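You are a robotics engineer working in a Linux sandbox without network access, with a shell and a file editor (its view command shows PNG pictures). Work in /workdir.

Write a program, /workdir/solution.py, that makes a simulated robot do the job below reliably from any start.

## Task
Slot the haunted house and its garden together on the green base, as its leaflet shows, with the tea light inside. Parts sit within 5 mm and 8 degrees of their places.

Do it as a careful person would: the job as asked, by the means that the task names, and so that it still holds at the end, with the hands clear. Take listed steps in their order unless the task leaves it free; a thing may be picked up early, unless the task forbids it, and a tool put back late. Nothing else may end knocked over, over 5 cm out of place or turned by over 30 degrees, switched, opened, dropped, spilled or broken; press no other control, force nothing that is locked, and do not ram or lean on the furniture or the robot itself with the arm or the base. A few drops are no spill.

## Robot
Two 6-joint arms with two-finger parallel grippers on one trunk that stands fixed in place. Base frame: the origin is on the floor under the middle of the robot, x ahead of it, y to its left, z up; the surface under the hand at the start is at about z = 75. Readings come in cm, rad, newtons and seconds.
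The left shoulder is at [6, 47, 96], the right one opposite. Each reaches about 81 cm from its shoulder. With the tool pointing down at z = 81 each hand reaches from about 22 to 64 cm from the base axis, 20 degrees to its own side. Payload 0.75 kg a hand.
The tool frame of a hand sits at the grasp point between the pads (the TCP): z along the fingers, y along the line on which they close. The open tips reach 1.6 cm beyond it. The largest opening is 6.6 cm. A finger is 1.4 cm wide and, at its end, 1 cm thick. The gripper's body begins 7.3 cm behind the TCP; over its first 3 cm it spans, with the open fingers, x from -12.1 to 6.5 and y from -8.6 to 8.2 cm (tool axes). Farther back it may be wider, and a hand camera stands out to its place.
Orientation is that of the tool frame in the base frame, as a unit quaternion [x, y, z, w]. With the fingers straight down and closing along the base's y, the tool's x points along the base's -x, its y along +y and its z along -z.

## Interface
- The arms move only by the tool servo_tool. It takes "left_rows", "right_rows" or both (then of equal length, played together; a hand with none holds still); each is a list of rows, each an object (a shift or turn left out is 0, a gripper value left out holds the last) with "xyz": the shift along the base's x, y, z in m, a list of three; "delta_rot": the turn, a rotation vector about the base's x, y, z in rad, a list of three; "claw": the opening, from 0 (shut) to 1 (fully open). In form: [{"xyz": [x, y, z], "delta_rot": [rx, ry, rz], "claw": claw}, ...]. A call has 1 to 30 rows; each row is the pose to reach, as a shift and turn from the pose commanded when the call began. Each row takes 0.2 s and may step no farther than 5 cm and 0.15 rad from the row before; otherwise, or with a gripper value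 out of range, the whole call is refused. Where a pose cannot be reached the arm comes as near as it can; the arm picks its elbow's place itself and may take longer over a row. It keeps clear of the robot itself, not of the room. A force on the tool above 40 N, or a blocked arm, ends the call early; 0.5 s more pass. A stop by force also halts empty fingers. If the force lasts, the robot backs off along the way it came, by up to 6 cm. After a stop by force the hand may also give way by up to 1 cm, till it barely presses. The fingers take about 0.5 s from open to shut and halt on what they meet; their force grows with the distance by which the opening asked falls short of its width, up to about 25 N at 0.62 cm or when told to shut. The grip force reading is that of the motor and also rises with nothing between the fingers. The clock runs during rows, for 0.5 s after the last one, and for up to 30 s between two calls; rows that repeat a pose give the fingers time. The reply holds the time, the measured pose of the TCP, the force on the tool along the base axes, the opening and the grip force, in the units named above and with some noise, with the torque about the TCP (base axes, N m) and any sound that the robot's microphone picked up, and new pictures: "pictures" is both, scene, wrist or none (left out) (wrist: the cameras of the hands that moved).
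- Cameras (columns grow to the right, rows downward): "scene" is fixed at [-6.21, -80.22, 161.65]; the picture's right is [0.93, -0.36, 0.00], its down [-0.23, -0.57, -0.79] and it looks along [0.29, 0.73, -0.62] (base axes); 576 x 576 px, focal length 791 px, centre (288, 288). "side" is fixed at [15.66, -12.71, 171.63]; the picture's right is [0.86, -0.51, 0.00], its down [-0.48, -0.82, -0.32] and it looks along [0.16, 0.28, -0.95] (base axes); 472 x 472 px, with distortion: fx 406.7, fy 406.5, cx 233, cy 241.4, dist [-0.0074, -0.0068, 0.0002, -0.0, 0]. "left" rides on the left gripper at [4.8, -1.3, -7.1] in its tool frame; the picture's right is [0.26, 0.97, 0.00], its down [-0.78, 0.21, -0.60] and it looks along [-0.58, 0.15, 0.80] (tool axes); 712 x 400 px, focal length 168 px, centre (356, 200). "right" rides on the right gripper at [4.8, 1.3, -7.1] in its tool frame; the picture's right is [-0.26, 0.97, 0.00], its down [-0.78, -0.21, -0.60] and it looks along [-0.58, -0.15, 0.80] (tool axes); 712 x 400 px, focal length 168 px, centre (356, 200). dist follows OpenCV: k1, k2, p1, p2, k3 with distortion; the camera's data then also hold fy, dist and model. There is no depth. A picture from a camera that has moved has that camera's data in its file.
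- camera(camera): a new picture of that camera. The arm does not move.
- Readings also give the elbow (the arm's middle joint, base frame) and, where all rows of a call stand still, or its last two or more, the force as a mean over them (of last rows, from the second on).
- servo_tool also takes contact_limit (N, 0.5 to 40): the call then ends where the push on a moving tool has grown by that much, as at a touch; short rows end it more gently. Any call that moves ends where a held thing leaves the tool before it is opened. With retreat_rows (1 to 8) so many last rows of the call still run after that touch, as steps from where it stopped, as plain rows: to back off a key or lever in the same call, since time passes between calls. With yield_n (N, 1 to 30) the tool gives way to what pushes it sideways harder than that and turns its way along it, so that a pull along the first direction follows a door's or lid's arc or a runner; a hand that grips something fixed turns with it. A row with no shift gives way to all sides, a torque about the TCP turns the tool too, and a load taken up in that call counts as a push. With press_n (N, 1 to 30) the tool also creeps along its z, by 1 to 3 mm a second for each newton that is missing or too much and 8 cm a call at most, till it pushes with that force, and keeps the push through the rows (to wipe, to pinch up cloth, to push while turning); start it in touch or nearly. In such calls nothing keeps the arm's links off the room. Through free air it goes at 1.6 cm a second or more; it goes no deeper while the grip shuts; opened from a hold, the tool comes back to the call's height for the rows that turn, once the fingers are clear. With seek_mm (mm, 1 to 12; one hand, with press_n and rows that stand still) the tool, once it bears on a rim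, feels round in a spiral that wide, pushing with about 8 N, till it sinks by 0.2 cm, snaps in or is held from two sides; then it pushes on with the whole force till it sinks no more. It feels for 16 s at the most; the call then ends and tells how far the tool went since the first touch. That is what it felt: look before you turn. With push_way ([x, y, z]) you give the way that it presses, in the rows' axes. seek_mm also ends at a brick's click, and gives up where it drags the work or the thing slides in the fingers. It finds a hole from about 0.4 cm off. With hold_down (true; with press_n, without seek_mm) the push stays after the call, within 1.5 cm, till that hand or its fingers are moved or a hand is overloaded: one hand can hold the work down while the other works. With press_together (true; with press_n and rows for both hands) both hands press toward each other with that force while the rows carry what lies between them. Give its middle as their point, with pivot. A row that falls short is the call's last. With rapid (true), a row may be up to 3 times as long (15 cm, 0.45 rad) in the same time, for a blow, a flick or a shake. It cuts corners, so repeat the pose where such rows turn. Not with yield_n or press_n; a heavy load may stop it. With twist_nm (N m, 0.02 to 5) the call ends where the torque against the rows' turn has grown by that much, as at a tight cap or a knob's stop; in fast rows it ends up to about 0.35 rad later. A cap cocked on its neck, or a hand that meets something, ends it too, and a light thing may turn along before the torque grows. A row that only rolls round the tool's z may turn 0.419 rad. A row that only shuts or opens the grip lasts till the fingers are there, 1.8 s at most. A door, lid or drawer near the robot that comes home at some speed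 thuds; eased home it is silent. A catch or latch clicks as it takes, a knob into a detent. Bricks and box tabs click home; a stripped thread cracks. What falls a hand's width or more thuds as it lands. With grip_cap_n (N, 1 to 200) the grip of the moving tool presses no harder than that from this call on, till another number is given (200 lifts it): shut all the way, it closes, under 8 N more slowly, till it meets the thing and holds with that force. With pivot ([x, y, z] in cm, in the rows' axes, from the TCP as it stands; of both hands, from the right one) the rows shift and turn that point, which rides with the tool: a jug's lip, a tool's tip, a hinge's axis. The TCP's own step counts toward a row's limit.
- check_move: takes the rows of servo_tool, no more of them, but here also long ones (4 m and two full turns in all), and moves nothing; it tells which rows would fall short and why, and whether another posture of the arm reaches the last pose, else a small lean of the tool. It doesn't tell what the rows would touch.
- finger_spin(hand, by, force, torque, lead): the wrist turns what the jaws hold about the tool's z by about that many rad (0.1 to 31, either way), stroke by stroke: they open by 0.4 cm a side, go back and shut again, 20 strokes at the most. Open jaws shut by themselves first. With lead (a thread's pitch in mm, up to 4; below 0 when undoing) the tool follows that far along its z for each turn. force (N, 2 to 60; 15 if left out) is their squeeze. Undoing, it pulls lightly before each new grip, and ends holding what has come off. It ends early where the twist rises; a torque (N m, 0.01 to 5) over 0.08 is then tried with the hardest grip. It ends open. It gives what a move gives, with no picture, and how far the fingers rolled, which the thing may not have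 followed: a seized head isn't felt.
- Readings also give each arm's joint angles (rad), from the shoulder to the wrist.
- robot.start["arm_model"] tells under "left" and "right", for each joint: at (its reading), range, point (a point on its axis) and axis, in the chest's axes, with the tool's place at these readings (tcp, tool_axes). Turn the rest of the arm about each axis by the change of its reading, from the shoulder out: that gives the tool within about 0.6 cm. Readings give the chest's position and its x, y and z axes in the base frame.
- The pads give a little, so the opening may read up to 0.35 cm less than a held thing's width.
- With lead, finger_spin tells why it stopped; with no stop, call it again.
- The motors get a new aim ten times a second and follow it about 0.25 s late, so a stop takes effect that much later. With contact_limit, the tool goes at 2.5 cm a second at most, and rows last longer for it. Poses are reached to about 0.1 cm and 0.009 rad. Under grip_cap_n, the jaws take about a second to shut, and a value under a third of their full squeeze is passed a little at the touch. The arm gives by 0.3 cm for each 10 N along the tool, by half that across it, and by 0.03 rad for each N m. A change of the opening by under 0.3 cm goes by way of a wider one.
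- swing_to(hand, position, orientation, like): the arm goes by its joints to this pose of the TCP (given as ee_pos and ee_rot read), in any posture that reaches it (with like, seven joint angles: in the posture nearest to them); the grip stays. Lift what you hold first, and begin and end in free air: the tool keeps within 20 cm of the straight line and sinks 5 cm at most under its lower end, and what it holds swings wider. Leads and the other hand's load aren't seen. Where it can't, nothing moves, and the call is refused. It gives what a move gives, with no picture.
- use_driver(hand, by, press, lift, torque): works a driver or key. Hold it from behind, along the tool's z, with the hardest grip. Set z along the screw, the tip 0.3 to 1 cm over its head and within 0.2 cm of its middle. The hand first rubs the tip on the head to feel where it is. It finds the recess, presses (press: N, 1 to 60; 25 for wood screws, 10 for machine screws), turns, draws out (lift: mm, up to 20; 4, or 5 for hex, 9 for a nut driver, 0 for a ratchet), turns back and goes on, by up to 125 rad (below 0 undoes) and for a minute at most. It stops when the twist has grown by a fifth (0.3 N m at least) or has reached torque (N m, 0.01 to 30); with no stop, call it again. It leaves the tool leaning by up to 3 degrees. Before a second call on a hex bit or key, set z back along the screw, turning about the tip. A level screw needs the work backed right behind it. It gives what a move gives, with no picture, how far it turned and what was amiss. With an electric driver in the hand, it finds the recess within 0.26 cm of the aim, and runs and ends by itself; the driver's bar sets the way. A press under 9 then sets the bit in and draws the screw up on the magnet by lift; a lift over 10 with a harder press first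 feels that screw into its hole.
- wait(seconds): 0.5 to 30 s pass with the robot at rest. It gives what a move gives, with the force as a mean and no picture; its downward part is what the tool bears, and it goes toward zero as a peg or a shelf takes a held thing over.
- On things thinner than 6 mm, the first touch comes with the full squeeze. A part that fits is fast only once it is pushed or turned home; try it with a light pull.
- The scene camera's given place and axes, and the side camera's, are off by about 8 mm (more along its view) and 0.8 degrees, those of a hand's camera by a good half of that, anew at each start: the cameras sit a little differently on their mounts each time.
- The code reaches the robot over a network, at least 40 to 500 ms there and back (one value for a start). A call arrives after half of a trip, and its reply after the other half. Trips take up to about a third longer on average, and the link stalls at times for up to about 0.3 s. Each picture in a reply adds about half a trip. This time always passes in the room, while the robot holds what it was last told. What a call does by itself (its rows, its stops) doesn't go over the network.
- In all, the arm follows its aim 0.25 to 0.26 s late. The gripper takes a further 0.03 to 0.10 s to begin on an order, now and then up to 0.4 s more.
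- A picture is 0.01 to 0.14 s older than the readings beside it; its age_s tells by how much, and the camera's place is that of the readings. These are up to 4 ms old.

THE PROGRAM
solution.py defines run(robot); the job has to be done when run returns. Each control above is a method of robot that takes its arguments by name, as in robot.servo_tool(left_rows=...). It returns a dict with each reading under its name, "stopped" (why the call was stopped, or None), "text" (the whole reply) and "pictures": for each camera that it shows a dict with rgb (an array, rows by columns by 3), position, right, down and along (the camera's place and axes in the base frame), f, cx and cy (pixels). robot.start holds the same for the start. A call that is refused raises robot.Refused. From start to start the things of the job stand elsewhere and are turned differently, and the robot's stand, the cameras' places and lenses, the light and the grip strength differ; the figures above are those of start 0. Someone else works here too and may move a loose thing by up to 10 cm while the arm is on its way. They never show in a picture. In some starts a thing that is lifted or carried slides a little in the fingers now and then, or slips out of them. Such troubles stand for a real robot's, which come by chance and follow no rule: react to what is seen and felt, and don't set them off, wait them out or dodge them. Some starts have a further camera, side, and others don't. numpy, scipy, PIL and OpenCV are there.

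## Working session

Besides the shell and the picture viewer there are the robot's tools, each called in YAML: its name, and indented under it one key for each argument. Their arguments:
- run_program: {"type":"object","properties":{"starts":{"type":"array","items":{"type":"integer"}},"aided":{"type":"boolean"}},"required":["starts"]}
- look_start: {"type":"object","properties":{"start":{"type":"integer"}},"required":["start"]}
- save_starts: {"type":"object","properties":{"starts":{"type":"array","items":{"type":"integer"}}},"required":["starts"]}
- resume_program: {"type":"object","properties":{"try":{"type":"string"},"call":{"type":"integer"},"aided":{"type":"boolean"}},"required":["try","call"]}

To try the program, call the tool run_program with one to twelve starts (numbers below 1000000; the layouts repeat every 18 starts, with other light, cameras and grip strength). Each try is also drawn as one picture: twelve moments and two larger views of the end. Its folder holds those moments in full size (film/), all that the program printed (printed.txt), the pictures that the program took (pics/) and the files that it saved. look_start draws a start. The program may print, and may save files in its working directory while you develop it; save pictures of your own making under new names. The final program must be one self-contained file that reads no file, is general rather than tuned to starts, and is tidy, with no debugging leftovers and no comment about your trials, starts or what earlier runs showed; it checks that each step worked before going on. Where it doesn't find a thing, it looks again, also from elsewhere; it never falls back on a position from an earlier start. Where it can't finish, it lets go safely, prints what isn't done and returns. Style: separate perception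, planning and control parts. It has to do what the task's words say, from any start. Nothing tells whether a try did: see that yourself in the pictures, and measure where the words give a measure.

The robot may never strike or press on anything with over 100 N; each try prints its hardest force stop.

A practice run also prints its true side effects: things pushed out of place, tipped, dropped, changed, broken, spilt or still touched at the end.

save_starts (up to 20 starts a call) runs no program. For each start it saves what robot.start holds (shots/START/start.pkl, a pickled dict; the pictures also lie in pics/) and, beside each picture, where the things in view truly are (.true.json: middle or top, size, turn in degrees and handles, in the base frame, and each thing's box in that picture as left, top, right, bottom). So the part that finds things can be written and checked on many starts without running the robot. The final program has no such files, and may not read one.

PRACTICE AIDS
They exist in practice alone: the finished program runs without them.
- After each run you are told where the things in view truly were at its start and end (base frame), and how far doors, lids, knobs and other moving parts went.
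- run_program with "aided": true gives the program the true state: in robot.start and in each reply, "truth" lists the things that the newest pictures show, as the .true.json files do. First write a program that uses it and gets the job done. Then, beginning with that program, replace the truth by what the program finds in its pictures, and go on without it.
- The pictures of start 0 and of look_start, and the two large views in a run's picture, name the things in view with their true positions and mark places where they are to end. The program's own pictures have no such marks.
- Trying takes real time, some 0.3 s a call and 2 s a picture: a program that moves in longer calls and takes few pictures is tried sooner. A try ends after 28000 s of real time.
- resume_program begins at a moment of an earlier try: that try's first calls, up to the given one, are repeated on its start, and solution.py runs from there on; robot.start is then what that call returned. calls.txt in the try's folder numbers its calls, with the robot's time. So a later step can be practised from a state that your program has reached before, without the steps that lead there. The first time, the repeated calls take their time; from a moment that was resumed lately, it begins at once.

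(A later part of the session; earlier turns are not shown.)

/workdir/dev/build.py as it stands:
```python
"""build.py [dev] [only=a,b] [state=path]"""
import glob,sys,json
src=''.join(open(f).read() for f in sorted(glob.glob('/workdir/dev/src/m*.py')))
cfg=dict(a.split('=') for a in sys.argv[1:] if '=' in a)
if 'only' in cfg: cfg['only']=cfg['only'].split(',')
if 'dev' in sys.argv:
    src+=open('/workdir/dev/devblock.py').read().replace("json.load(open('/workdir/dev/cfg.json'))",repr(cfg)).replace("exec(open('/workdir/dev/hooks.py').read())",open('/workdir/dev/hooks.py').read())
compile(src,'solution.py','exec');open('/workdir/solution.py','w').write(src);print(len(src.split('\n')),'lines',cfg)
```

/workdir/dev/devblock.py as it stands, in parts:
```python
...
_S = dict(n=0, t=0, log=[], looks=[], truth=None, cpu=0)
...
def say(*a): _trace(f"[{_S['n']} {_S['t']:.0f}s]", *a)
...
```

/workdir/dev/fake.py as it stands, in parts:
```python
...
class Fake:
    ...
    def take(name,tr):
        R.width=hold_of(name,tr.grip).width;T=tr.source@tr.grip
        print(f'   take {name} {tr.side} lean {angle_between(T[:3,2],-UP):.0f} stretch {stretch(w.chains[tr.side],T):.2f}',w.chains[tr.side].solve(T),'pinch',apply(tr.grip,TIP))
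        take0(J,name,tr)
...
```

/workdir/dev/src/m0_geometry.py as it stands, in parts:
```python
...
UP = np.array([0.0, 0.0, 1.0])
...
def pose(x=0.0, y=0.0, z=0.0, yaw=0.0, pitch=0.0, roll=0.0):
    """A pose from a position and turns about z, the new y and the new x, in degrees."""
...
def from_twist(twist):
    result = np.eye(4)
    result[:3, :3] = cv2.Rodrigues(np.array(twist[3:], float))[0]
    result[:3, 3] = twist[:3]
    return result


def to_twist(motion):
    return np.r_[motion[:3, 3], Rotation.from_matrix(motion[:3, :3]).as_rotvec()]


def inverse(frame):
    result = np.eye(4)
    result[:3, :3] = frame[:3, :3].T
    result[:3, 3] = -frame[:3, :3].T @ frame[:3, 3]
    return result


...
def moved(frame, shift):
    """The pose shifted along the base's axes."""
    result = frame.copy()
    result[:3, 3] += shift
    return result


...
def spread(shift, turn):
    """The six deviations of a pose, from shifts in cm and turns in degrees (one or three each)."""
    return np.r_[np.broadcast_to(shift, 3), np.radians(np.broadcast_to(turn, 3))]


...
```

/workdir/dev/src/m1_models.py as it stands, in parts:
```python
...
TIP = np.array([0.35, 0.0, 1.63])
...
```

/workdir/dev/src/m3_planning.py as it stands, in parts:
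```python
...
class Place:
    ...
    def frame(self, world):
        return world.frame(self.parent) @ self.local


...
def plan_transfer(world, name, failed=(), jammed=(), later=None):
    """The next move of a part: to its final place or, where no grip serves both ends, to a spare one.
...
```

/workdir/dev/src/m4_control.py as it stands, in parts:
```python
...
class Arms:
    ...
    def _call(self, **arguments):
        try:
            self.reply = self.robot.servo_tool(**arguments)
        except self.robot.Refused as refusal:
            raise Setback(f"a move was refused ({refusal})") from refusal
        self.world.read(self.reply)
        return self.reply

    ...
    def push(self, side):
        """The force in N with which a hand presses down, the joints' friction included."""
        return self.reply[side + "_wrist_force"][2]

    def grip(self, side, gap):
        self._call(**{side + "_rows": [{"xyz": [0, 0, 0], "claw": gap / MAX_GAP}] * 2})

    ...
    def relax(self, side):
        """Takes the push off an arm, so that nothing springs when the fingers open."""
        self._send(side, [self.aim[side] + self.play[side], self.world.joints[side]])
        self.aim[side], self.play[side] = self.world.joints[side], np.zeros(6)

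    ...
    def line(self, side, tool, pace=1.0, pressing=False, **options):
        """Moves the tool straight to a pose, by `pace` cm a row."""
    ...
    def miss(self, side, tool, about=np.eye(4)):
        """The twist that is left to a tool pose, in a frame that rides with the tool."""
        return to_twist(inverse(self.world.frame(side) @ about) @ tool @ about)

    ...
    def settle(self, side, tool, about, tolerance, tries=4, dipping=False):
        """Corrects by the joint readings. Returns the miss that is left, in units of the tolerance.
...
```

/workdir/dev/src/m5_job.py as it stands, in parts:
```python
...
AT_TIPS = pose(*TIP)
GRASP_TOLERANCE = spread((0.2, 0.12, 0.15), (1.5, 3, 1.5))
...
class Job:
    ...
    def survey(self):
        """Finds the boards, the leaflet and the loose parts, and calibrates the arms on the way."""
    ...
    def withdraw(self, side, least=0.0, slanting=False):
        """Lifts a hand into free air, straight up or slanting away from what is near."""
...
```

```bash
cd /workdir && for s in 75 77; do echo "## $s"; grep XX runs/027_start$s/trace.txt | sed 's/^\[[0-9]* [0-9]*s\] XX //' | cut -c1-150; done
```

```text
## 75
at moon right [[48.4, -9.0, 81.5]]
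moon soft dy 0.03 roll 0.1 moved -0.06 -0.1 grip 33.4 gap 0.25 F [1.1, 1.3, 4.6] pull -14.9 rise -0.03
end True [[48.3, -9.2, 81.5]]
at forked tree left [[44.2, -4.8, 80.9]]
forked tree soft dy -0.05 roll 0.2 moved 0.08 -0.2 grip 33.4 gap 0.3 F [-1.7, 4.3, 1.1] pull -3.0 rise 0.55
forked tree soft dy 0.13 roll -0.3 moved -0.11 0.1 grip 33.7 gap 0.29 F [0.8, -1.2, 0.8] pull -3.3 rise 0.92
forked tree soft dy -0.21 roll 0.5 moved 0.24 -0.4 grip 33.2 gap 0.28 F [3.1, -4.8, -0.1] pull -0.6 rise 1.38
forked tree soft dy 0.01 roll 2.2 moved 0.01 -0.0 grip 33.3 gap 0.24 F [-5.8, 5.9, 0.4] pull -0.8 rise 0.74
forked tree soft dy -0.13 roll -1.7 moved 0.02 -0.0 grip 32.7 gap 0.29 F [-5.1, 7.7, 0.9] pull -3.3 rise 0.44
forked tree soft dy 0.23 roll 0.4 moved -0.08 0.2 grip 33.3 gap 0.28 F [2.3, -2.9, 0.8] pull -2.7 rise 1.01
forked tree soft dy -0.35 roll 0.1 moved 0.11 -0.4 grip 33.4 gap 0.27 F [3.5, -5.4, 0.2] pull -0.8 rise 1.09
forked tree soft dy 0.26 roll 1.7 moved 0.24 -0.4 grip 32.8 gap 0.24 F [3.8, -3.9, 3.3] pull -3.1 rise 0.62
forked tree soft dy -0.19 roll -2.2 moved -0.08 0.2 grip 33.1 gap 0.16 F [3.3, -2.5, -0.6] pull -3.4 rise 0.61
forked tree soft dy 0.25 roll -2.4 moved 0.10 -0.3 grip 25.7 gap 0.0 F [-3.3, 4.6, 0.9] pull -1.0 rise 0.96
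forked tree soft dy -0.20 roll 2.6 moved 0.08 0.0 grip 26.2 gap 0.0 F [-7.5, 7.9, -0.3] pull -2.3 rise 0.46
forked tree soft dy 0.42 roll 0.3 moved -0.08 0.0 grip 25.8 gap 0.0 F [8.4, -10.0, -1.1] pull -2.0 rise 1.06
forked tree soft dy -0.40 roll 0.1 moved -0.11 0.1 grip 25.4 gap 0.0 F [-2.9, 3.0, -1.7] pull -2.3 rise 1.05
forked tree cap dy -0.03 roll 2.2 moved -0.06 0.2 grip 6.7 gap 0.0 F [-5.7, 4.5, 0.3] pull -3.3 rise 0.86
forked tree cap dy 0.01 roll -2.0 moved 0.10 -0.0 grip 0.0 gap 0.04 F [5.8, -8.1, -1.9] pull -1.9 rise 0.57
forked tree cap dy 0.30 roll -0.4 moved 0.20 -0.2 grip 14.9 gap 0.0 F [1.6, -2.6, 0.8] pull -0.8 rise 1.05
forked tree cap dy -0.25 roll 0.1 moved -0.01 -0.1 grip 0.2 gap 0.01 F [5.2, -7.4, -1.3] pull -2.2 rise 0.86
forked tree cap dy 0.18 roll 1.9 moved -0.03 0.1 grip 13.8 gap 0.0 F [-0.4, 0.3, -0.4] pull 0.3 rise 1.33
forked tree cap dy -0.21 roll -1.9 moved -0.03 -0.0 grip 15.9 gap 0.0 F [4.0, -3.7, -1.7] pull -3.3 rise 0.80
forked tree full dy 0.02 roll 0.3 moved -0.03 0.1 grip 25.6 gap 0.0 F [4.0, -5.9, -2.1] pull -2.0 rise 0.77
forked tree full dy 0.09 roll -0.1 moved -0.02 0.1 grip 26.4 gap 0.01 F [-5.1, 5.8, 1.2] pull -2.1 rise 0.41
forked tree full dy -0.14 roll -0.3 moved 0.06 -0.2 grip 25.5 gap 0.0 F [1.6, -0.7, -2.6] pull -2.9 rise 1.11
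forked tree full dy 0.20 roll 1.8 moved -0.10 0.3 grip 26.1 gap 0.02 F [2.2, -1.6, -1.8] pull -3.0 rise 0.86
forked tree full dy -0.02 roll -2.2 moved 0.09 -0.2 grip 26.2 gap 0.01 F [1.0, -1.4, -0.4] pull -2.8 rise 0.91
forked tree full dy 0.35 roll -0.0 moved -0.14 0.3 grip 25.0 gap 0.0 F [3.5, -4.2, 1.4] pull -1.4 rise 0.57
forked tree full dy -0.46 roll 0.2 moved 0.08 -0.2 grip 25.7 gap 0.0 F [-5.5, 5.2, 0.0] pull -2.7 rise 0.67
forked tree full dy 0.24 roll 2.3 moved 0.05 0.2 grip 25.6 gap 0.0 F [-6.3, 6.3, 1.9] pull -2.6 rise 0.61
forked tree full dy -0.18 roll -2.0 moved -0.05 0.0 grip 25.4 gap 0.02 F [8.8, -9.1, -1.3] pull -1.3 rise 0.74
forked tree full dy 0.29 roll -3.0 moved 0.07 -0.2 grip 25.7 gap 0.0 F [-0.5, 1.0, 1.6] pull -2.4 rise 0.20
forked tree full dy -0.27 roll 2.3 moved 0.17 -0.2 grip 25.9 gap 0.01 F [2.0, -2.7, 1.1] pull -1.6 rise 0.76
forked tree full dy 0.51 roll 0.1 moved 0.13 -0.5 grip 25.3 gap 0.02 F [3.8, -4.6, -1.0] pull -3.1 rise 0.46
forked tree full dy -0.46 roll -0.1 moved -0.06 0.2 grip 25.8 gap 0.0 F [1.4, -1.4, -1.8] pull -1.3 rise 1.14
end False [[44.2, -0.7, 77.7]]
## 77
at moon right [[58.4, -14.0, 81.5]]
moon soft dy -0.04 roll -0.2 moved -0.04 0.1 grip 32.7 gap 0.22 F [0.7, -0.1, 1.1] pull -3.3 rise 0.84
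moon soft dy 0.09 roll -0.1 moved -0.07 0.2 grip 33.3 gap 0.24 F [-3.5, -2.4, 0.7] pull -2.7 rise 0.64
moon soft dy -0.09 roll 0.4 moved 0.09 -0.2 grip 33.1 gap 0.21 F [0.7, 0.2, 1.3] pull -4.9 rise 0.33
moon soft dy -0.05 roll 2.0 moved 0.12 -0.3 grip 32.8 gap 0.26 F [6.2, 1.4, 0.4] pull -4.8 rise 0.32
moon soft dy 0.07 roll -2.2 moved -0.17 0.1 grip 33.1 gap 0.26 F [-11.4, -4.0, -0.2] pull -13.2 rise 0.06
end True [[58.3, -14.1, 81.5]]
at forked tree right [[54.2, -9.8, 80.9]]
forked tree soft dy 0.07 roll 0.1 moved -0.01 0.2 grip 33.3 gap 0.26 F [1.9, 0.7, 4.6] pull -2.7 rise 0.53
forked tree soft dy 0.20 roll 0.1 moved -0.10 0.3 grip 33.2 gap 0.29 F [0.0, -0.5, -0.2] pull -1.9 rise 0.68
forked tree soft dy 0.05 roll -0.7 moved -0.09 0.3 grip 33.0 gap 0.27 F [-3.1, -1.1, 0.4] pull -4.0 rise 0.56
forked tree soft dy -0.06 roll 2.5 moved 0.22 -0.6 grip 33.2 gap 0.28 F [2.9, 0.7, -0.2] pull -5.9 rise 0.44
forked tree soft dy 0.04 roll -2.1 moved -0.24 0.4 grip 32.8 gap 0.24 F [-3.5, -2.3, 0.8] pull -3.1 rise 0.50
forked tree soft dy 0.31 roll -0.2 moved -0.25 0.4 grip 32.8 gap 0.31 F [9.8, 3.9, -0.2] pull -2.9 rise 0.74
forked tree soft dy -0.34 roll -0.1 moved 0.16 -0.4 grip 33.8 gap 0.27 F [-5.2, -1.5, 2.2] pull -4.6 rise 0.63
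forked tree soft dy 0.16 roll 2.3 moved 0.10 -0.1 grip 32.8 gap 0.27 F [3.5, 2.4, 0.5] pull -3.1 rise 0.55
forked tree soft dy -0.14 roll -2.5 moved -0.07 0.2 grip 32.8 gap 0.27 F [-4.2, -2.2, -0.3] pull -3.2 rise 0.36
forked tree soft dy 0.27 roll -1.9 moved -0.35 0.8 grip 32.7 gap 0.29 F [6.1, 1.9, -0.7] pull -1.8 rise 0.71
forked tree soft dy -0.26 roll 1.9 moved 0.04 0.4 grip 33.2 gap 0.26 F [1.5, 0.8, -0.1] pull -2.7 rise 0.61
forked tree soft dy 0.47 roll 0.2 moved 0.06 -0.2 grip 33.0 gap 0.27 F [0.0, -0.2, -0.3] pull -2.9 rise 0.78
forked tree soft dy -0.46 roll 0.1 moved 0.03 0.1 grip 33.1 gap 0.27 F [-5.8, -3.5, 0.5] pull -1.9 rise 0.82
forked tree cap dy 0.13 roll 2.6 moved -0.07 0.2 grip 12.7 gap 0.29 F [0.1, -0.2, -0.8] pull -2.9 rise 0.45
forked tree cap dy -0.02 roll -2.2 moved -0.01 -0.1 grip 11.1 gap 0.31 F [-7.4, -3.3, 0.8] pull -2.5 rise 0.48
forked tree cap dy 0.28 roll 0.2 moved -0.12 0.1 grip 11.3 gap 0.28 F [3.1, 1.1, -0.9] pull -3.5 rise 0.36
forked tree cap dy -0.42 roll 0.2 moved -0.16 0.3 grip 10.6 gap 0.01 F [0.1, 0.7, 2.6] pull -3.0 rise 0.48
forked tree cap dy 0.14 roll 2.0 moved 0.08 -0.0 grip 7.4 gap 0.26 F [5.3, 2.5, -0.5] pull -2.4 rise 0.68
forked tree cap dy -0.21 roll -2.5 moved -0.08 -0.2 grip 8.0 gap 0.22 F [0.6, 1.1, 1.7] pull -3.3 rise 0.49
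forked tree full dy -0.05 roll 0.2 moved 0.04 -0.1 grip 32.6 gap 0.25 F [5.3, 3.0, 0.0] pull -6.1 rise 0.03
forked tree full dy 0.11 roll 0.2 moved -0.03 0.1 grip 33.3 gap 0.29 F [2.0, 2.1, -0.2] pull -6.3 rise 0.05
forked tree full dy -0.12 roll -0.4 moved 0.01 -0.1 grip 33.0 gap 0.28 F [-5.4, -3.6, 2.8] pull -2.8 rise 0.70
forked tree full dy -0.01 roll 1.8 moved 0.15 -0.1 grip 32.7 gap 0.3 F [1.7, 0.9, 0.0] pull -3.4 rise 0.65
forked tree full dy -0.04 roll -1.9 moved -0.17 -0.0 grip 32.7 gap 0.26 F [-1.9, -0.4, 0.4] pull -3.9 rise 0.40
forked tree full dy 0.05 roll 1.0 moved 0.03 -0.1 grip 33.2 gap 0.28 F [5.9, 3.2, 0.4] pull -3.3 rise 0.43
forked tree full dy -0.33 roll -0.2 moved 0.12 -0.3 grip 33.1 gap 0.26 F [4.1, 1.8, 3.3] pull -2.3 rise 0.58
forked tree full dy 0.27 roll 1.6 moved -0.06 0.2 grip 33.1 gap 0.28 F [7.9, 3.2, 0.1] pull -2.9 rise 0.60
forked tree full dy -0.16 roll -2.3 moved -0.10 0.3 grip 33.1 gap 0.27 F [3.4, 1.6, 3.5] pull -2.8 rise 0.77
forked tree full dy 0.19 roll -3.1 moved -0.40 0.8 grip 33.0 gap 0.25 F [2.9, 0.6, -0.1] pull -3.8 rise 0.18
forked tree full dy -0.14 roll 2.0 moved 0.23 -0.4 grip 33.0 gap 0.24 F [3.1, 1.5, 0.4] pull -2.6 rise 0.69
forked tree full dy 0.50 roll 0.6 moved -0.29 0.6 grip 32.6 gap 0.3 F [3.6, 0.0, 0.7] pull -4.8 rise 0.53
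forked tree full dy -0.42 roll 0.5 moved 0.29 -0.7 grip 32.8 gap 0.26 F [-12.3, -6.7, 2.4] pull -1.7 rise 0.98
end False [[54.5, -9.6, 81.9]]
```

```bash
cd /workdir && cat > dev/x31.py <<'EOF'
job.survey()
class Halt(Exception): pass
def reach(name):
    tr = plan_transfer(world, name)
    last = {}
    g0, s0 = arms.grip, arms.settle
    def g(side, gap):
        if gap == 0: raise Halt
        return g0(side, gap)
    def s(side, tool, *a, **k): last['T'] = tool; return s0(side, tool, *a, **k)
    arms.grip, arms.settle = g, s
    try: job.take(name, tr)
    except Halt: pass
    finally: del arms.grip, arms.settle
    return tr.side, last['T']
def truth(name, side):
    arms._call(pictures='scene', **{side + '_rows': [{'xyz': [0, 0, 0]}]})
    return np.array([[*t['centre'], t['yaw'], t.get('tilt', 0)] for t in _S['truth'] if name.split()[0] in t['name']][0])
rng = np.random.default_rng(1)
def trial(name, side, T, mode, t0):
    aim = T @ pose(*TIP) @ from_twist(rng.standard_normal(6) * spread((0.1, 0.07, 0.05), (0.5, 0.5, 0.5))) @ pose(*-TIP)
    arms.line(side, moved(aim, 0.7 * UP)); arms.line(side, aim, 0.5)
    arms.settle(side, aim, AT_TIPS, GRASP_TOLERANCE)
    m = arms.miss(side, T, AT_TIPS); a = world.frame(side)
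    if mode == 'full': arms.grip(side, 0)
    else: arms._call(grip_cap_n=mode, **{side + '_rows': [{'xyz': [0, 0, 0], 'claw': 0}] * 2})
    d = to_twist(inverse(a) @ world.frame(side)); f = arms.reply[side + '_gripper_force']; gp = world.gaps[side]
    arms.relax(side); b = world.frame(side); f2 = arms.reply[side + '_gripper_force']
    arms.line(side, moved(b, 0.6 * UP), 0.4, pressing=True); pull = arms.push(side); rise = world.frame(side)[2, 3] - b[2, 3]; f3 = arms.reply[side + '_gripper_force']
    stuck = pull < -5.3
    t1 = truth(name, side) - t0 if stuck else ''
    arms.line(side, moved(b, -0.3 * UP), 0.4, pressing=True); arms.relax(side)
    arms._call(grip_cap_n=200, **{side + '_rows': [{'xyz': [0, 0, 0], 'claw': 1.9 / 6.6}] * 2})
    t2 = truth(name, side) - t0 if stuck else ''
    say(f"XX {name[:4]} {mode} dy {-m[1]:.2f} r {-np.degrees(m[3]):.1f} y {-np.degrees(m[5]):.1f} mv {d[1]:.2f} g {f} {f2} {f3} {gp} pull {pull} rise {rise:.2f} {'STUCK' if stuck else ''} {t1} {t2}")
    return stuck and abs(t2[0]) > 0.25 or gp < 0.1
for name in ('moon', 'forked tree'):
    side, T = reach(name); t0 = truth(name, side); say('XX at', name, side, t0); bad = 0
    for k in range(24):
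        bad += trial(name, side, T, (10, 10, 'full')[k % 3] if k < 15 else 'full', t0)
        if bad > 2: break
    say('XX end', truth(name, side) - t0)
    job.withdraw(side)
EOF
python3 dev/build.py dev exp=/workdir/dev/x31.py
```

```text
2802 lines {'exp': '/workdir/dev/x31.py'}
```

run_program:
  starts: [75,77]
  aided: true

```text
start 75: the program ran to its end; ended at 585 s after 403 calls; force stops 0; side effects: none; picture: runs/028_start75/film.png
truly, at the start (base frame, cm): slotted lawn base middle [32.7, 16.2, 75.7], turned -88.0 degrees; rear house wall middle [47.5, 39.5, 81.2], turned -90.0 degrees; door house wall middle [43.3, 39.5, 81.2], turned -90.0 degrees; short house wall middle [39.1, 39.5, 78.8], turned -90.0 degrees; short house wall middle [34.9, 39.5, 78.8], turned -90.0 degrees; plywood bat middle [35.8, -12.8, 77.2], turned -90.0 degrees; forked tree middle [44.2, -4.8, 80.9], turned -90.0 degrees; tall tree middle [44.2, -13.4, 80.9], turned -90.0 degrees; plywood moon middle [48.4, -9.0, 81.5], turned -90.0 degrees; plywood ghost middle [40.0, -13.0, 78.8], turned -90.0 degrees; plywood gravestone middle [35.8, -4.8, 77.9], turned -90.0 degrees; picket fence middle [30.7, 39.5, 77.4], turned -90.0 degrees; picket fence middle [26.5, 39.5, 77.4], turned -90.0 degrees; garden gate middle [40.0, -4.8, 78.3], turned -90.0 degrees; wooden pumpkin middle [24.1, -15.5, 76.8], turned -108.0 degrees; wooden pumpkin middle [47.6, -19.3, 76.3], turned 131.0 degrees
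truly, at the end (base frame, cm): slotted lawn base middle [32.7, 16.2, 75.7], turned -88.0 degrees; rear house wall middle [47.5, 39.5, 81.2], turned -90.0 degrees; door house wall middle [43.3, 39.5, 81.2], turned -90.0 degrees; short house wall middle [39.1, 39.5, 78.8], turned -90.0 degrees; short house wall middle [34.9, 39.5, 78.8], turned -90.0 degrees; plywood bat middle [35.8, -12.8, 77.2], turned -90.0 degrees; forked tree middle [44.2, -0.5, 77.7], turned -90.0 degrees; tall tree middle [44.2, -13.4, 80.9], turned -90.0 degrees; plywood moon middle [48.3, -9.2, 81.5], turned -93.0 degrees; plywood ghost middle [40.0, -13.0, 78.8], turned -90.0 degrees; plywood gravestone middle [35.8, -4.8, 77.9], turned -90.0 degrees; picket fence middle [30.7, 39.5, 77.4], turned -90.0 degrees; picket fence middle [26.5, 39.5, 77.4], turned -90.0 degrees; garden gate middle [40.0, -4.8, 78.3], turned -90.0 degrees; wooden pumpkin middle [25.8, -7.8, 76.4], turned 178.0 degrees; wooden pumpkin middle [47.6, -19.3, 76.3], turned 131.0 degrees

start 77: the program ran to its end; ended at 753 s after 567 calls; force stops 0; side effects: none; picture: runs/028_start77/film.png
truly, at the start (base frame, cm): slotted lawn base middle [42.6, 12.0, 75.7], turned -90.0 degrees; rear house wall middle [57.5, 34.5, 81.2], turned -90.0 degrees; door house wall middle [53.3, 34.5, 81.2], turned -90.0 degrees; short house wall middle [49.1, 34.5, 78.8], turned -90.0 degrees; short house wall middle [44.9, 34.5, 78.8], turned -90.0 degrees; plywood bat middle [45.8, -17.8, 77.2], turned -90.0 degrees; forked tree middle [54.2, -9.8, 80.9], turned -90.0 degrees; tall tree middle [54.2, -18.4, 80.9], turned -90.0 degrees; plywood moon middle [58.4, -14.0, 81.5], turned -90.0 degrees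; plywood ghost middle [50.0, -18.0, 78.8], turned -90.0 degrees; plywood gravestone middle [45.8, -9.8, 77.9], turned -90.0 degrees; picket fence middle [40.7, 34.5, 77.4], turned -90.0 degrees; picket fence middle [36.5, 34.5, 77.4], turned -90.0 degrees; garden gate middle [50.0, -9.8, 78.3], turned -90.0 degrees; wooden pumpkin middle [65.3, -23.5, 76.4], turned -99.0 degrees; wooden pumpkin middle [63.6, -8.0, 76.3], turned -96.0 degrees
truly, at the end (base frame, cm): slotted lawn base middle [42.6, 12.0, 75.7], turned -90.0 degrees; rear house wall middle [57.5, 34.5, 81.2], turned -90.0 degrees; door house wall middle [53.3, 34.5, 81.2], turned -90.0 degrees; short house wall middle [49.1, 34.5, 78.8], turned -90.0 degrees; short house wall middle [44.9, 34.5, 78.8], turned -90.0 degrees; plywood bat middle [45.8, -17.8, 77.2], turned -90.0 degrees; forked tree middle [54.5, -9.9, 80.9], turned -90.0 degrees; tall tree middle [54.2, -18.4, 80.9], turned -90.0 degrees; plywood moon middle [58.3, -14.2, 81.5], turned -93.0 degrees; plywood ghost middle [50.0, -18.0, 78.8], turned -90.0 degrees; plywood gravestone middle [45.8, -9.8, 77.9], turned -90.0 degrees; picket fence middle [40.7, 34.5, 77.4], turned -90.0 degrees; picket fence middle [36.5, 34.5, 77.4], turned -90.0 degrees; garden gate middle [50.0, -9.8, 78.3], turned -90.0 degrees; wooden pumpkin middle [65.3, -23.5, 76.4], turned -99.0 degrees; wooden pumpkin middle [63.6, -8.0, 76.3], turned -96.0 degrees
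```

```bash
cd /workdir && for s in 75 77; do echo "## $s"; grep XX runs/028_start$s/trace.txt | sed 's/^\[[0-9]* [0-9]*s\] XX //' | cut -c1-170; tail -4 runs/028_start$s/trace.txt | cut -c1-150; done
```

```text
## 75
at moon right [ 48.4  -9.   81.5 -90.    0. ]
moon 10 dy -0.00 r -0.5 y 0.1 mv -0.06 g 11.2 11.3 10.9 0.27 pull -3.8 rise 0.36   
moon 10 dy 0.13 r 0.8 y 0.2 mv 0.02 g 11.3 11.1 8.8 0.27 pull -2.4 rise 0.69   
moon full dy -0.09 r 0.4 y -0.0 mv 0.12 g 32.8 32.8 32.6 0.24 pull -2.8 rise 0.52   
moon 10 dy 0.01 r -0.3 y 0.6 mv -0.05 g 10.5 10.6 11.5 0.28 pull -3.2 rise 0.41   
moon 10 dy -0.11 r -0.1 y -0.1 mv -0.02 g 11.4 10.8 11.1 0.29 pull -3.6 rise 0.48   
moon full dy -0.06 r 1.2 y 0.4 mv 0.04 g 32.3 33.4 32.8 0.23 pull -3.4 rise 0.41   
moon 10 dy -0.07 r 0.0 y -0.4 mv 0.01 g 10.6 11.1 10.8 0.27 pull -3.5 rise 0.64   
moon 10 dy -0.10 r 0.4 y -0.3 mv 0.00 g 11.3 10.9 10.8 0.27 pull -2.1 rise 0.53   
moon full dy 0.08 r 0.0 y -0.1 mv -0.06 g 32.6 32.6 33.5 0.23 pull -3.1 rise 0.58   
moon 10 dy -0.15 r 0.6 y 0.0 mv 0.12 g 11.0 11.0 10.9 0.3 pull -4.7 rise 0.32   
moon 10 dy 0.11 r -1.4 y 0.1 mv -0.28 g 11.3 11.2 11.2 0.29 pull -3.2 rise 0.41   
moon full dy 0.00 r 0.7 y -0.4 mv -0.05 g 33.3 33.4 32.9 0.26 pull -3.4 rise 0.46   
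moon 10 dy 0.08 r 0.4 y -0.8 mv -0.03 g 10.4 11.5 10.4 0.28 pull -3.5 rise 0.47   
moon 10 dy -0.09 r 0.2 y -0.2 mv -0.01 g 10.8 11.4 11.0 0.27 pull -2.5 rise 0.54   
moon full dy -0.02 r 0.6 y 0.4 mv 0.02 g 33.3 33.1 32.8 0.22 pull -4.3 rise 0.41   
moon full dy -0.05 r 0.2 y -1.1 mv -0.01 g 33.0 33.2 33.5 0.22 pull -7.8 rise 0.28 STUCK [ 0.  -0.1  0.3  1.   0. ] [ 0.1 -0.1  0.   0.   1. ]
moon full dy -0.09 r 0.6 y 0.4 mv -0.03 g 32.5 33.3 33.1 0.22 pull -2.7 rise 0.49   
moon full dy 0.15 r 0.2 y -0.7 mv -0.03 g 32.8 33.0 33.3 0.23 pull -5.2 rise 0.36   
moon full dy -0.05 r 0.5 y 0.5 mv -0.05 g 32.4 32.9 32.0 0.25 pull -3.5 rise 0.45   
moon full dy 0.10 r 0.3 y 0.5 mv 0.02 g 32.7 33.3 33.0 0.24 pull -4.0 rise 0.57   
moon full dy -0.12 r 0.4 y -0.8 mv 0.10 g 32.6 33.0 32.9 0.22 pull -3.4 rise 0.40   
moon full dy 0.05 r -0.2 y 0.5 mv -0.09 g 33.0 32.9 32.4 0.24 pull -14.1 rise 0.07 STUCK [-0.2 -0.1  0.  -3.   1. ] [-0.1 -0.1  0.  -3.   2. ]
moon full dy -0.02 r -0.4 y -0.8 mv -0.04 g 32.7 32.8 33.3 0.27 pull -8.9 rise -0.02 STUCK [-0.2 -0.2  0.  -2.   2. ] [-0.1 -0.2  0.  -3.   2. ]
moon full dy -0.15 r 1.1 y -0.2 mv 0.19 g 33.3 33.1 32.8 0.28 pull -11.4 rise 0.02 STUCK [-0.2 -0.3  0.  -3.   1. ] [-0.1 -0.2  0.  -3.   2. ]
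end [-0.1 -0.2  0.  -3.   2. ]
at forked tree left [ 44.2  -4.8  80.9 -90.    0. ]
fork 10 dy 0.10 r 0.0 y -0.7 mv -0.06 g 10.4 10.3 10.7 0.29 pull -1.2 rise 0.55   
fork 10 dy -0.11 r -0.4 y 1.1 mv 0.06 g 10.6 10.6 10.5 0.28 pull -3.2 rise 0.35   
fork full dy 0.01 r -0.1 y 0.3 mv -0.00 g 32.8 32.5 32.9 0.27 pull -2.8 rise 0.62   
fork 10 dy 0.01 r 0.3 y -0.1 mv 0.12 g 9.8 9.9 10.5 0.26 pull -1.9 rise 0.41   
fork 10 dy -0.05 r -0.3 y 0.1 mv 0.03 g 10.9 10.3 0.0 0.29 pull -1.8 rise 0.64   
fork full dy 0.07 r -0.7 y 0.7 mv -0.10 g 33.4 33.3 33.4 0.28 pull -1.3 rise 1.04   
fork 10 dy 0.01 r 1.5 y -0.3 mv -0.20 g 11.7 11.6 11.7 0.23 pull -1.7 rise 0.63   
fork 10 dy -0.11 r 0.1 y 0.8 mv -0.04 g 10.7 11.0 10.8 0.27 pull -3.3 rise 0.38   
fork full dy -0.29 r -0.9 y 0.0 mv -0.04 g 33.3 33.0 33.1 0.27 pull -2.6 rise 0.59   
fork 10 dy -0.00 r 0.9 y -0.1 mv 0.16 g 10.6 10.6 10.5 0.26 pull -1.9 rise 0.40   
fork 10 dy 0.06 r 0.7 y -0.2 mv -0.01 g 11.3 11.4 11.0 0.28 pull -2.2 rise 0.63   
fork full dy -0.03 r -0.8 y -0.7 mv -0.03 g 32.7 33.0 32.5 0.14 pull -2.8 rise 0.70   
fork 10 dy 0.03 r -0.0 y 0.4 mv 0.05 g 14.9 14.7 14.6 0.02 pull -2.6 rise 0.44   
fork 10 dy -0.07 r -0.2 y 0.5 mv 0.00 g 17.0 17.0 17.0 0.0 pull -2.5 rise 0.50   
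fork full dy -0.04 r 0.1 y -0.9 mv -0.01 g 25.4 25.6 25.6 0.03 pull -1.4 rise 0.45   
end [ 0.   4.3 -3.2  0.  84. ]
[399 580s]     line True asked [ 0.06  0.02 -0.75] got [ 0.06 -0.08 -0.43] force [0.6, -1.2, 2.2] gap 0.03
[401 582s] XX fork full dy -0.04 r 0.1 y -0.9 mv -0.01 g 25.4 25.6 25.6 0.03 pull -1.4 rise 0.45   
[402 583s] XX end [ 0.   4.3 -3.2  0.  84. ]
[403 585s] cpu 115.25570936700001
## 77
at moon right [ 58.4 -14.   81.5 -90.    0. ]
moon 10 dy 0.12 r -0.9 y 0.4 mv -0.09 g 12.0 11.6 11.0 0.31 pull -6.8 rise -0.07 STUCK [-0.1 -0.1  0.  -2.   2. ] [-0.1 -0.2  0.  -3.   2. ]
moon 10 dy -0.01 r 0.5 y 0.5 mv 0.07 g 11.1 10.7 11.2 0.33 pull -5.2 rise 0.06   
moon full dy -0.01 r 0.3 y 0.2 mv 0.02 g 33.0 33.1 32.8 0.26 pull -10.5 rise 0.03 STUCK [-0.2 -0.2  0.  -3.   1. ] [-0.1 -0.2  0.  -3.   2. ]
moon 10 dy -0.07 r 0.1 y 0.3 mv 0.15 g 11.5 11.4 10.7 0.31 pull -5.2 rise 0.12   
moon 10 dy -0.17 r 0.0 y -0.2 mv 0.17 g 11.1 11.2 8.8 0.33 pull -6.2 rise 0.10 STUCK [-0.2 -0.2  0.  -3.   1. ] [-0.1 -0.2  0.  -3.   2. ]
moon full dy -0.04 r 1.0 y 0.3 mv 0.13 g 32.8 33.2 33.1 0.27 pull -7.7 rise 0.02 STUCK [-0.2 -0.2  0.  -3.   1. ] [-0.1 -0.2  0.  -3.   2. ]
moon 10 dy -0.04 r 0.4 y -0.7 mv 0.09 g 11.0 11.5 8.1 0.33 pull -7.4 rise 0.07 STUCK [-0.2 -0.2  0.  -3.   1. ] [-0.1 -0.2  0.  -3.   2. ]
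moon 10 dy -0.15 r 0.2 y -0.4 mv 0.22 g 11.5 11.6 9.7 0.33 pull -7.1 rise 0.06 STUCK [-0.2 -0.2  0.  -3.   1. ] [-0.1 -0.2  0.  -3.   2. ]
moon full dy -0.03 r -0.5 y -0.1 mv -0.03 g 33.1 32.9 32.9 0.3 pull -12.3 rise 0.03 STUCK [-0.1 -0.2  0.  -2.   2. ] [-0.1 -0.2  0.  -3.   2. ]
moon 10 dy -0.04 r 0.2 y 0.0 mv 0.12 g 11.2 11.3 11.6 0.3 pull -5.8 rise 0.03 STUCK [-0.3 -0.2  0.  -2.   1. ] [-0.1 -0.2  0.  -3.   2. ]
moon 10 dy 0.12 r -0.8 y -0.0 mv -0.11 g 10.9 10.9 11.1 0.32 pull -8.2 rise -0.03 STUCK [-0.2 -0.2  0.  -3.   1. ] [-0.1 -0.2  0.  -3.   2. ]
moon full dy 0.04 r 0.3 y 0.2 mv 0.04 g 32.9 32.9 32.7 0.28 pull -11.6 rise -0.01 STUCK [-0.2 -0.2  0.  -3.   1. ] [-0.1 -0.2  0.  -3.   2. ]
moon 10 dy 0.01 r 1.0 y -0.7 mv 0.08 g 11.0 11.0 8.4 0.31 pull -6.0 rise 0.36 STUCK [-0.2 -0.2  0.  -3.   1. ] [-0.1 -0.2  0.  -3.   2. ]
moon 10 dy 0.04 r -0.2 y -0.4 mv 0.04 g 11.2 11.4 12.7 0.35 pull -3.2 rise -0.02   
moon full dy 0.10 r -0.0 y 0.7 mv -0.06 g 33.2 32.3 32.9 0.23 pull -10.6 rise 0.01 STUCK [-0.2 -0.2  0.  -3.   1. ] [-0.1 -0.2  0.  -3.   2. ]
moon full dy -0.04 r 0.3 y -1.4 mv 0.07 g 33.0 32.7 33.1 0.29 pull -9.6 rise 0.01 STUCK [-0.2 -0.2  0.  -2.   1. ] [-0.1 -0.2  0.  -3.   2. ]
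moon full dy -0.01 r 0.7 y 0.2 mv 0.12 g 32.8 33.3 32.8 0.23 pull -10.3 rise 0.05 STUCK [-0.2 -0.2  0.  -3.   1. ] [-0.1 -0.2  0.  -3.   2. ]
moon full dy -0.01 r 0.4 y -0.8 mv 0.04 g 33.2 32.9 32.8 0.26 pull -8.3 rise 0.05 STUCK [-0.2 -0.2  0.  -3.   1. ] [-0.1 -0.2  0.  -3.   2. ]
moon full dy -0.01 r 0.7 y 0.7 mv 0.05 g 33.5 32.6 32.7 0.23 pull -8.5 rise 0.05 STUCK [-0.2 -0.2  0.  -3.   1. ] [-0.1 -0.2  0.  -3.   2. ]
moon full dy 0.10 r 0.2 y 0.7 mv -0.00 g 32.7 32.9 32.8 0.25 pull -10.1 rise 0.07 STUCK [-0.2 -0.2  0.  -3.   1. ] [-0.1 -0.2  0.  -3.   2. ]
moon full dy -0.14 r 0.6 y -0.4 mv 0.19 g 33.0 32.7 33.7 0.27 pull -13.6 rise 0.03 STUCK [-0.2 -0.2  0.  -3.   1. ] [-0.1 -0.2  0.  -3.   2. ]
moon full dy -0.01 r -0.0 y 0.3 mv 0.06 g 33.1 32.9 33.3 0.25 pull -12.2 rise -0.05 STUCK [-0.2 -0.2  0.  -3.   1. ] [-0.1 -0.2  0.  -3.   2. ]
moon full dy -0.01 r -0.5 y -0.9 mv 0.03 g 32.7 32.7 33.1 0.28 pull -6.7 rise -0.10 STUCK [-0.1 -0.2  0.  -2.   2. ] [-0.1 -0.2  0.  -3.   2. ]
moon full dy -0.12 r 0.9 y -0.4 mv 0.11 g 33.3 33.4 32.8 0.3 pull -9.8 rise -0.03 STUCK [-0.2 -0.2  0.  -3.   1. ] [-0.1 -0.2  0.  -3.   2. ]
end [-0.1 -0.2  0.  -3.   2. ]
at forked tree right [ 54.2  -9.8  80.9 -90.    0. ]
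fork 10 dy 0.02 r 0.6 y -0.9 mv 0.08 g 10.7 10.1 11.3 0.29 pull -2.5 rise 0.49   
fork 10 dy -0.10 r -0.8 y 1.1 mv -0.02 g 10.7 10.3 10.7 0.28 pull -4.9 rise 0.17   
fork full dy -0.05 r 0.0 y -0.1 mv 0.03 g 33.0 32.3 33.0 0.3 pull -3.7 rise 0.46   
fork 10 dy 0.13 r 0.5 y 0.3 mv -0.02 g 10.1 10.4 10.4 0.3 pull -3.2 rise 0.28   
fork 10 dy -0.00 r 0.0 y 0.2 mv -0.01 g 10.0 10.7 10.6 0.28 pull -3.4 rise 0.44   
fork full dy 0.06 r -0.6 y 0.7 mv -0.06 g 32.8 33.2 32.5 0.27 pull -4.5 rise 0.54   
fork 10 dy 0.07 r 1.5 y -0.7 mv 0.13 g 9.6 10.7 10.4 0.3 pull -2.6 rise 0.26   
fork 10 dy 0.02 r 0.2 y 0.9 mv -0.06 g 10.9 11.0 10.2 0.3 pull -4.5 rise 0.18   
fork full dy -0.21 r -0.9 y -0.3 mv 0.06 g 33.0 33.3 32.5 0.24 pull -3.3 rise 0.16   
fork 10 dy -0.13 r 1.4 y -0.1 mv 0.13 g 10.9 11.3 10.2 0.29 pull -3.7 rise 0.45   
fork 10 dy 0.12 r 1.2 y 0.1 mv 0.04 g 10.8 10.1 10.4 0.28 pull -3.2 rise 0.74   
fork full dy -0.06 r -0.4 y -0.8 mv 0.05 g 32.8 33.7 33.4 0.27 pull -1.5 rise 0.51   
fork 10 dy -0.00 r 0.3 y 0.4 mv 0.04 g 10.4 10.3 10.9 0.29 pull -4.9 rise 0.05   
fork 10 dy 0.02 r -0.3 y 0.0 mv -0.08 g 10.6 11.3 10.6 0.31 pull -3.6 rise 0.34   
fork full dy 0.17 r -0.0 y -1.0 mv -0.09 g 33.0 32.5 32.3 0.3 pull -3.7 rise 0.48   
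fork full dy -0.01 r 0.1 y -0.2 mv 0.02 g 32.4 32.7 33.2 0.28 pull -3.5 rise 0.44   
fork full dy -0.13 r -0.8 y -0.6 mv -0.01 g 33.4 32.6 32.8 0.3 pull -3.1 rise 0.41   
fork full dy 0.15 r 0.4 y 0.1 mv -0.05 g 33.3 33.2 33.1 0.3 pull -4.3 rise 0.06   
fork full dy -0.17 r -0.2 y 0.0 mv 0.11 g 33.5 33.3 32.6 0.29 pull -2.9 rise 0.58   
fork full dy -0.11 r 0.5 y -0.2 mv 0.14 g 32.5 33.2 33.1 0.25 pull -3.7 rise 0.32   
fork full dy -0.19 r -0.3 y -0.2 mv 0.13 g 33.0 33.2 32.6 0.25 pull -2.5 rise 0.58   
fork full dy 0.02 r 1.0 y -0.7 mv -0.38 g 32.6 33.5 33.6 0.32 pull -5.2 rise 0.00   
fork full dy 0.08 r -0.5 y -0.2 mv -0.37 g 33.4 33.7 33.0 0.26 pull -10.9 rise -0.04 STUCK [ 0.3 -0.1  0.   0.   0. ] [ 0.3 -0.1  0.   0.   0. ]
fork full dy 0.06 r 0.5 y -0.6 mv -0.27 g 33.1 33.0 33.5 0.31 pull -12.1 rise -0.03 STUCK [ 0.2 -0.1  0.   0.   1. ] [ 0.3 -0.1  0.   0.   1. ]
end [ 0.3 -0.1  0.   0.   1. ]
[562 747s]     line True asked [ 0.13  0.01 -0.26] got [ 0.15 -0.08 -0.02] force [-2.0, -2.1, 3.8] gap 0.33
[565 750s] XX fork full dy 0.06 r 0.5 y -0.6 mv -0.27 g 33.1 33.0 33.5 0.31 pull -12.1 rise -0.03 STUCK [ 0.2 -0.1  0.   0.   1. ] [ 0.3 -0.1  0.   0.
[566 751s] XX end [ 0.3 -0.1  0.   0.   1. ]
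[567 753s] cpu 130.516965222
```

```bash
cd /workdir; ls; ls dev; wc -l dev/src/*.py; ls runs | tail -20
```

```text
dev
pics
runs
shots
solution.py
start0
a.png
an2.pkl
an2.py
an3.py
an4.pkl
an4.py
an5.py
b.png
b1.py
b2.py
b3.py
b4.py
ba0.pkl
ba0.py
bak
build.py
c.png
d1.py
d2.py
devblock.py
e1.py
e2.py
e3.py
e4.py
e5.py
e6.py
e7.py
ed.py
eng.py
f1.py
f1.txt
fake.py
fb.py
fb2.py
fb3.py
fb_a.pkl
fb_b.pkl
fing.py
geo.py
hooks.py
hull.py
i1.py
i2.pkl
i2.py
i3.py
i4.py
j1.py
j2.pkl
j2.py
j3.py
j4.py
k1.py
lawn0.py
leaf.py
lf.py
lib0.py
lk.py
m0.png
m1.png
model.pkl
mont.py
o1.txt
o2.txt
p1.py
p2.py
p3.py
p4.py
q1.py
q2.py
q3.py
q4.py
q5.py
q6.py
r1.py
r2.py
r3.py
r4.py
r5.py
r6.py
r7.py
r8.py
rect0.py
rect1.py
rect2.py
s1.py
s2.py
s3.py
s4.py
s5.py
s6.pkl
s6.py
show.py
src
t1.py
t10.py
t11.py
t12.py
t13.py
t14.py
t15.py
t2.py
t3.py
t4.py
t5.py
t6.py
t7.py
t8.py
t9.py
truth.py
w6.pkl
x1.py
x2.py
x3.py
x30.py
x31.py
   186 dev/src/m0_geometry.py
   437 dev/src/m1_models.py
   721 dev/src/m2_perception.py
   579 dev/src/m3_planning.py
   187 dev/src/m4_control.py
   556 dev/src/m5_job.py
  2666 total
025_start69
025_start70
025_start71
025_start86
026_start72
026_start73
026_start74
026_start75
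026_start76
026_start77
026_start79
026_start80
026_start81
026_start82
026_start83
026_start84
027_start75
027_start77
028_start75
028_start77
```

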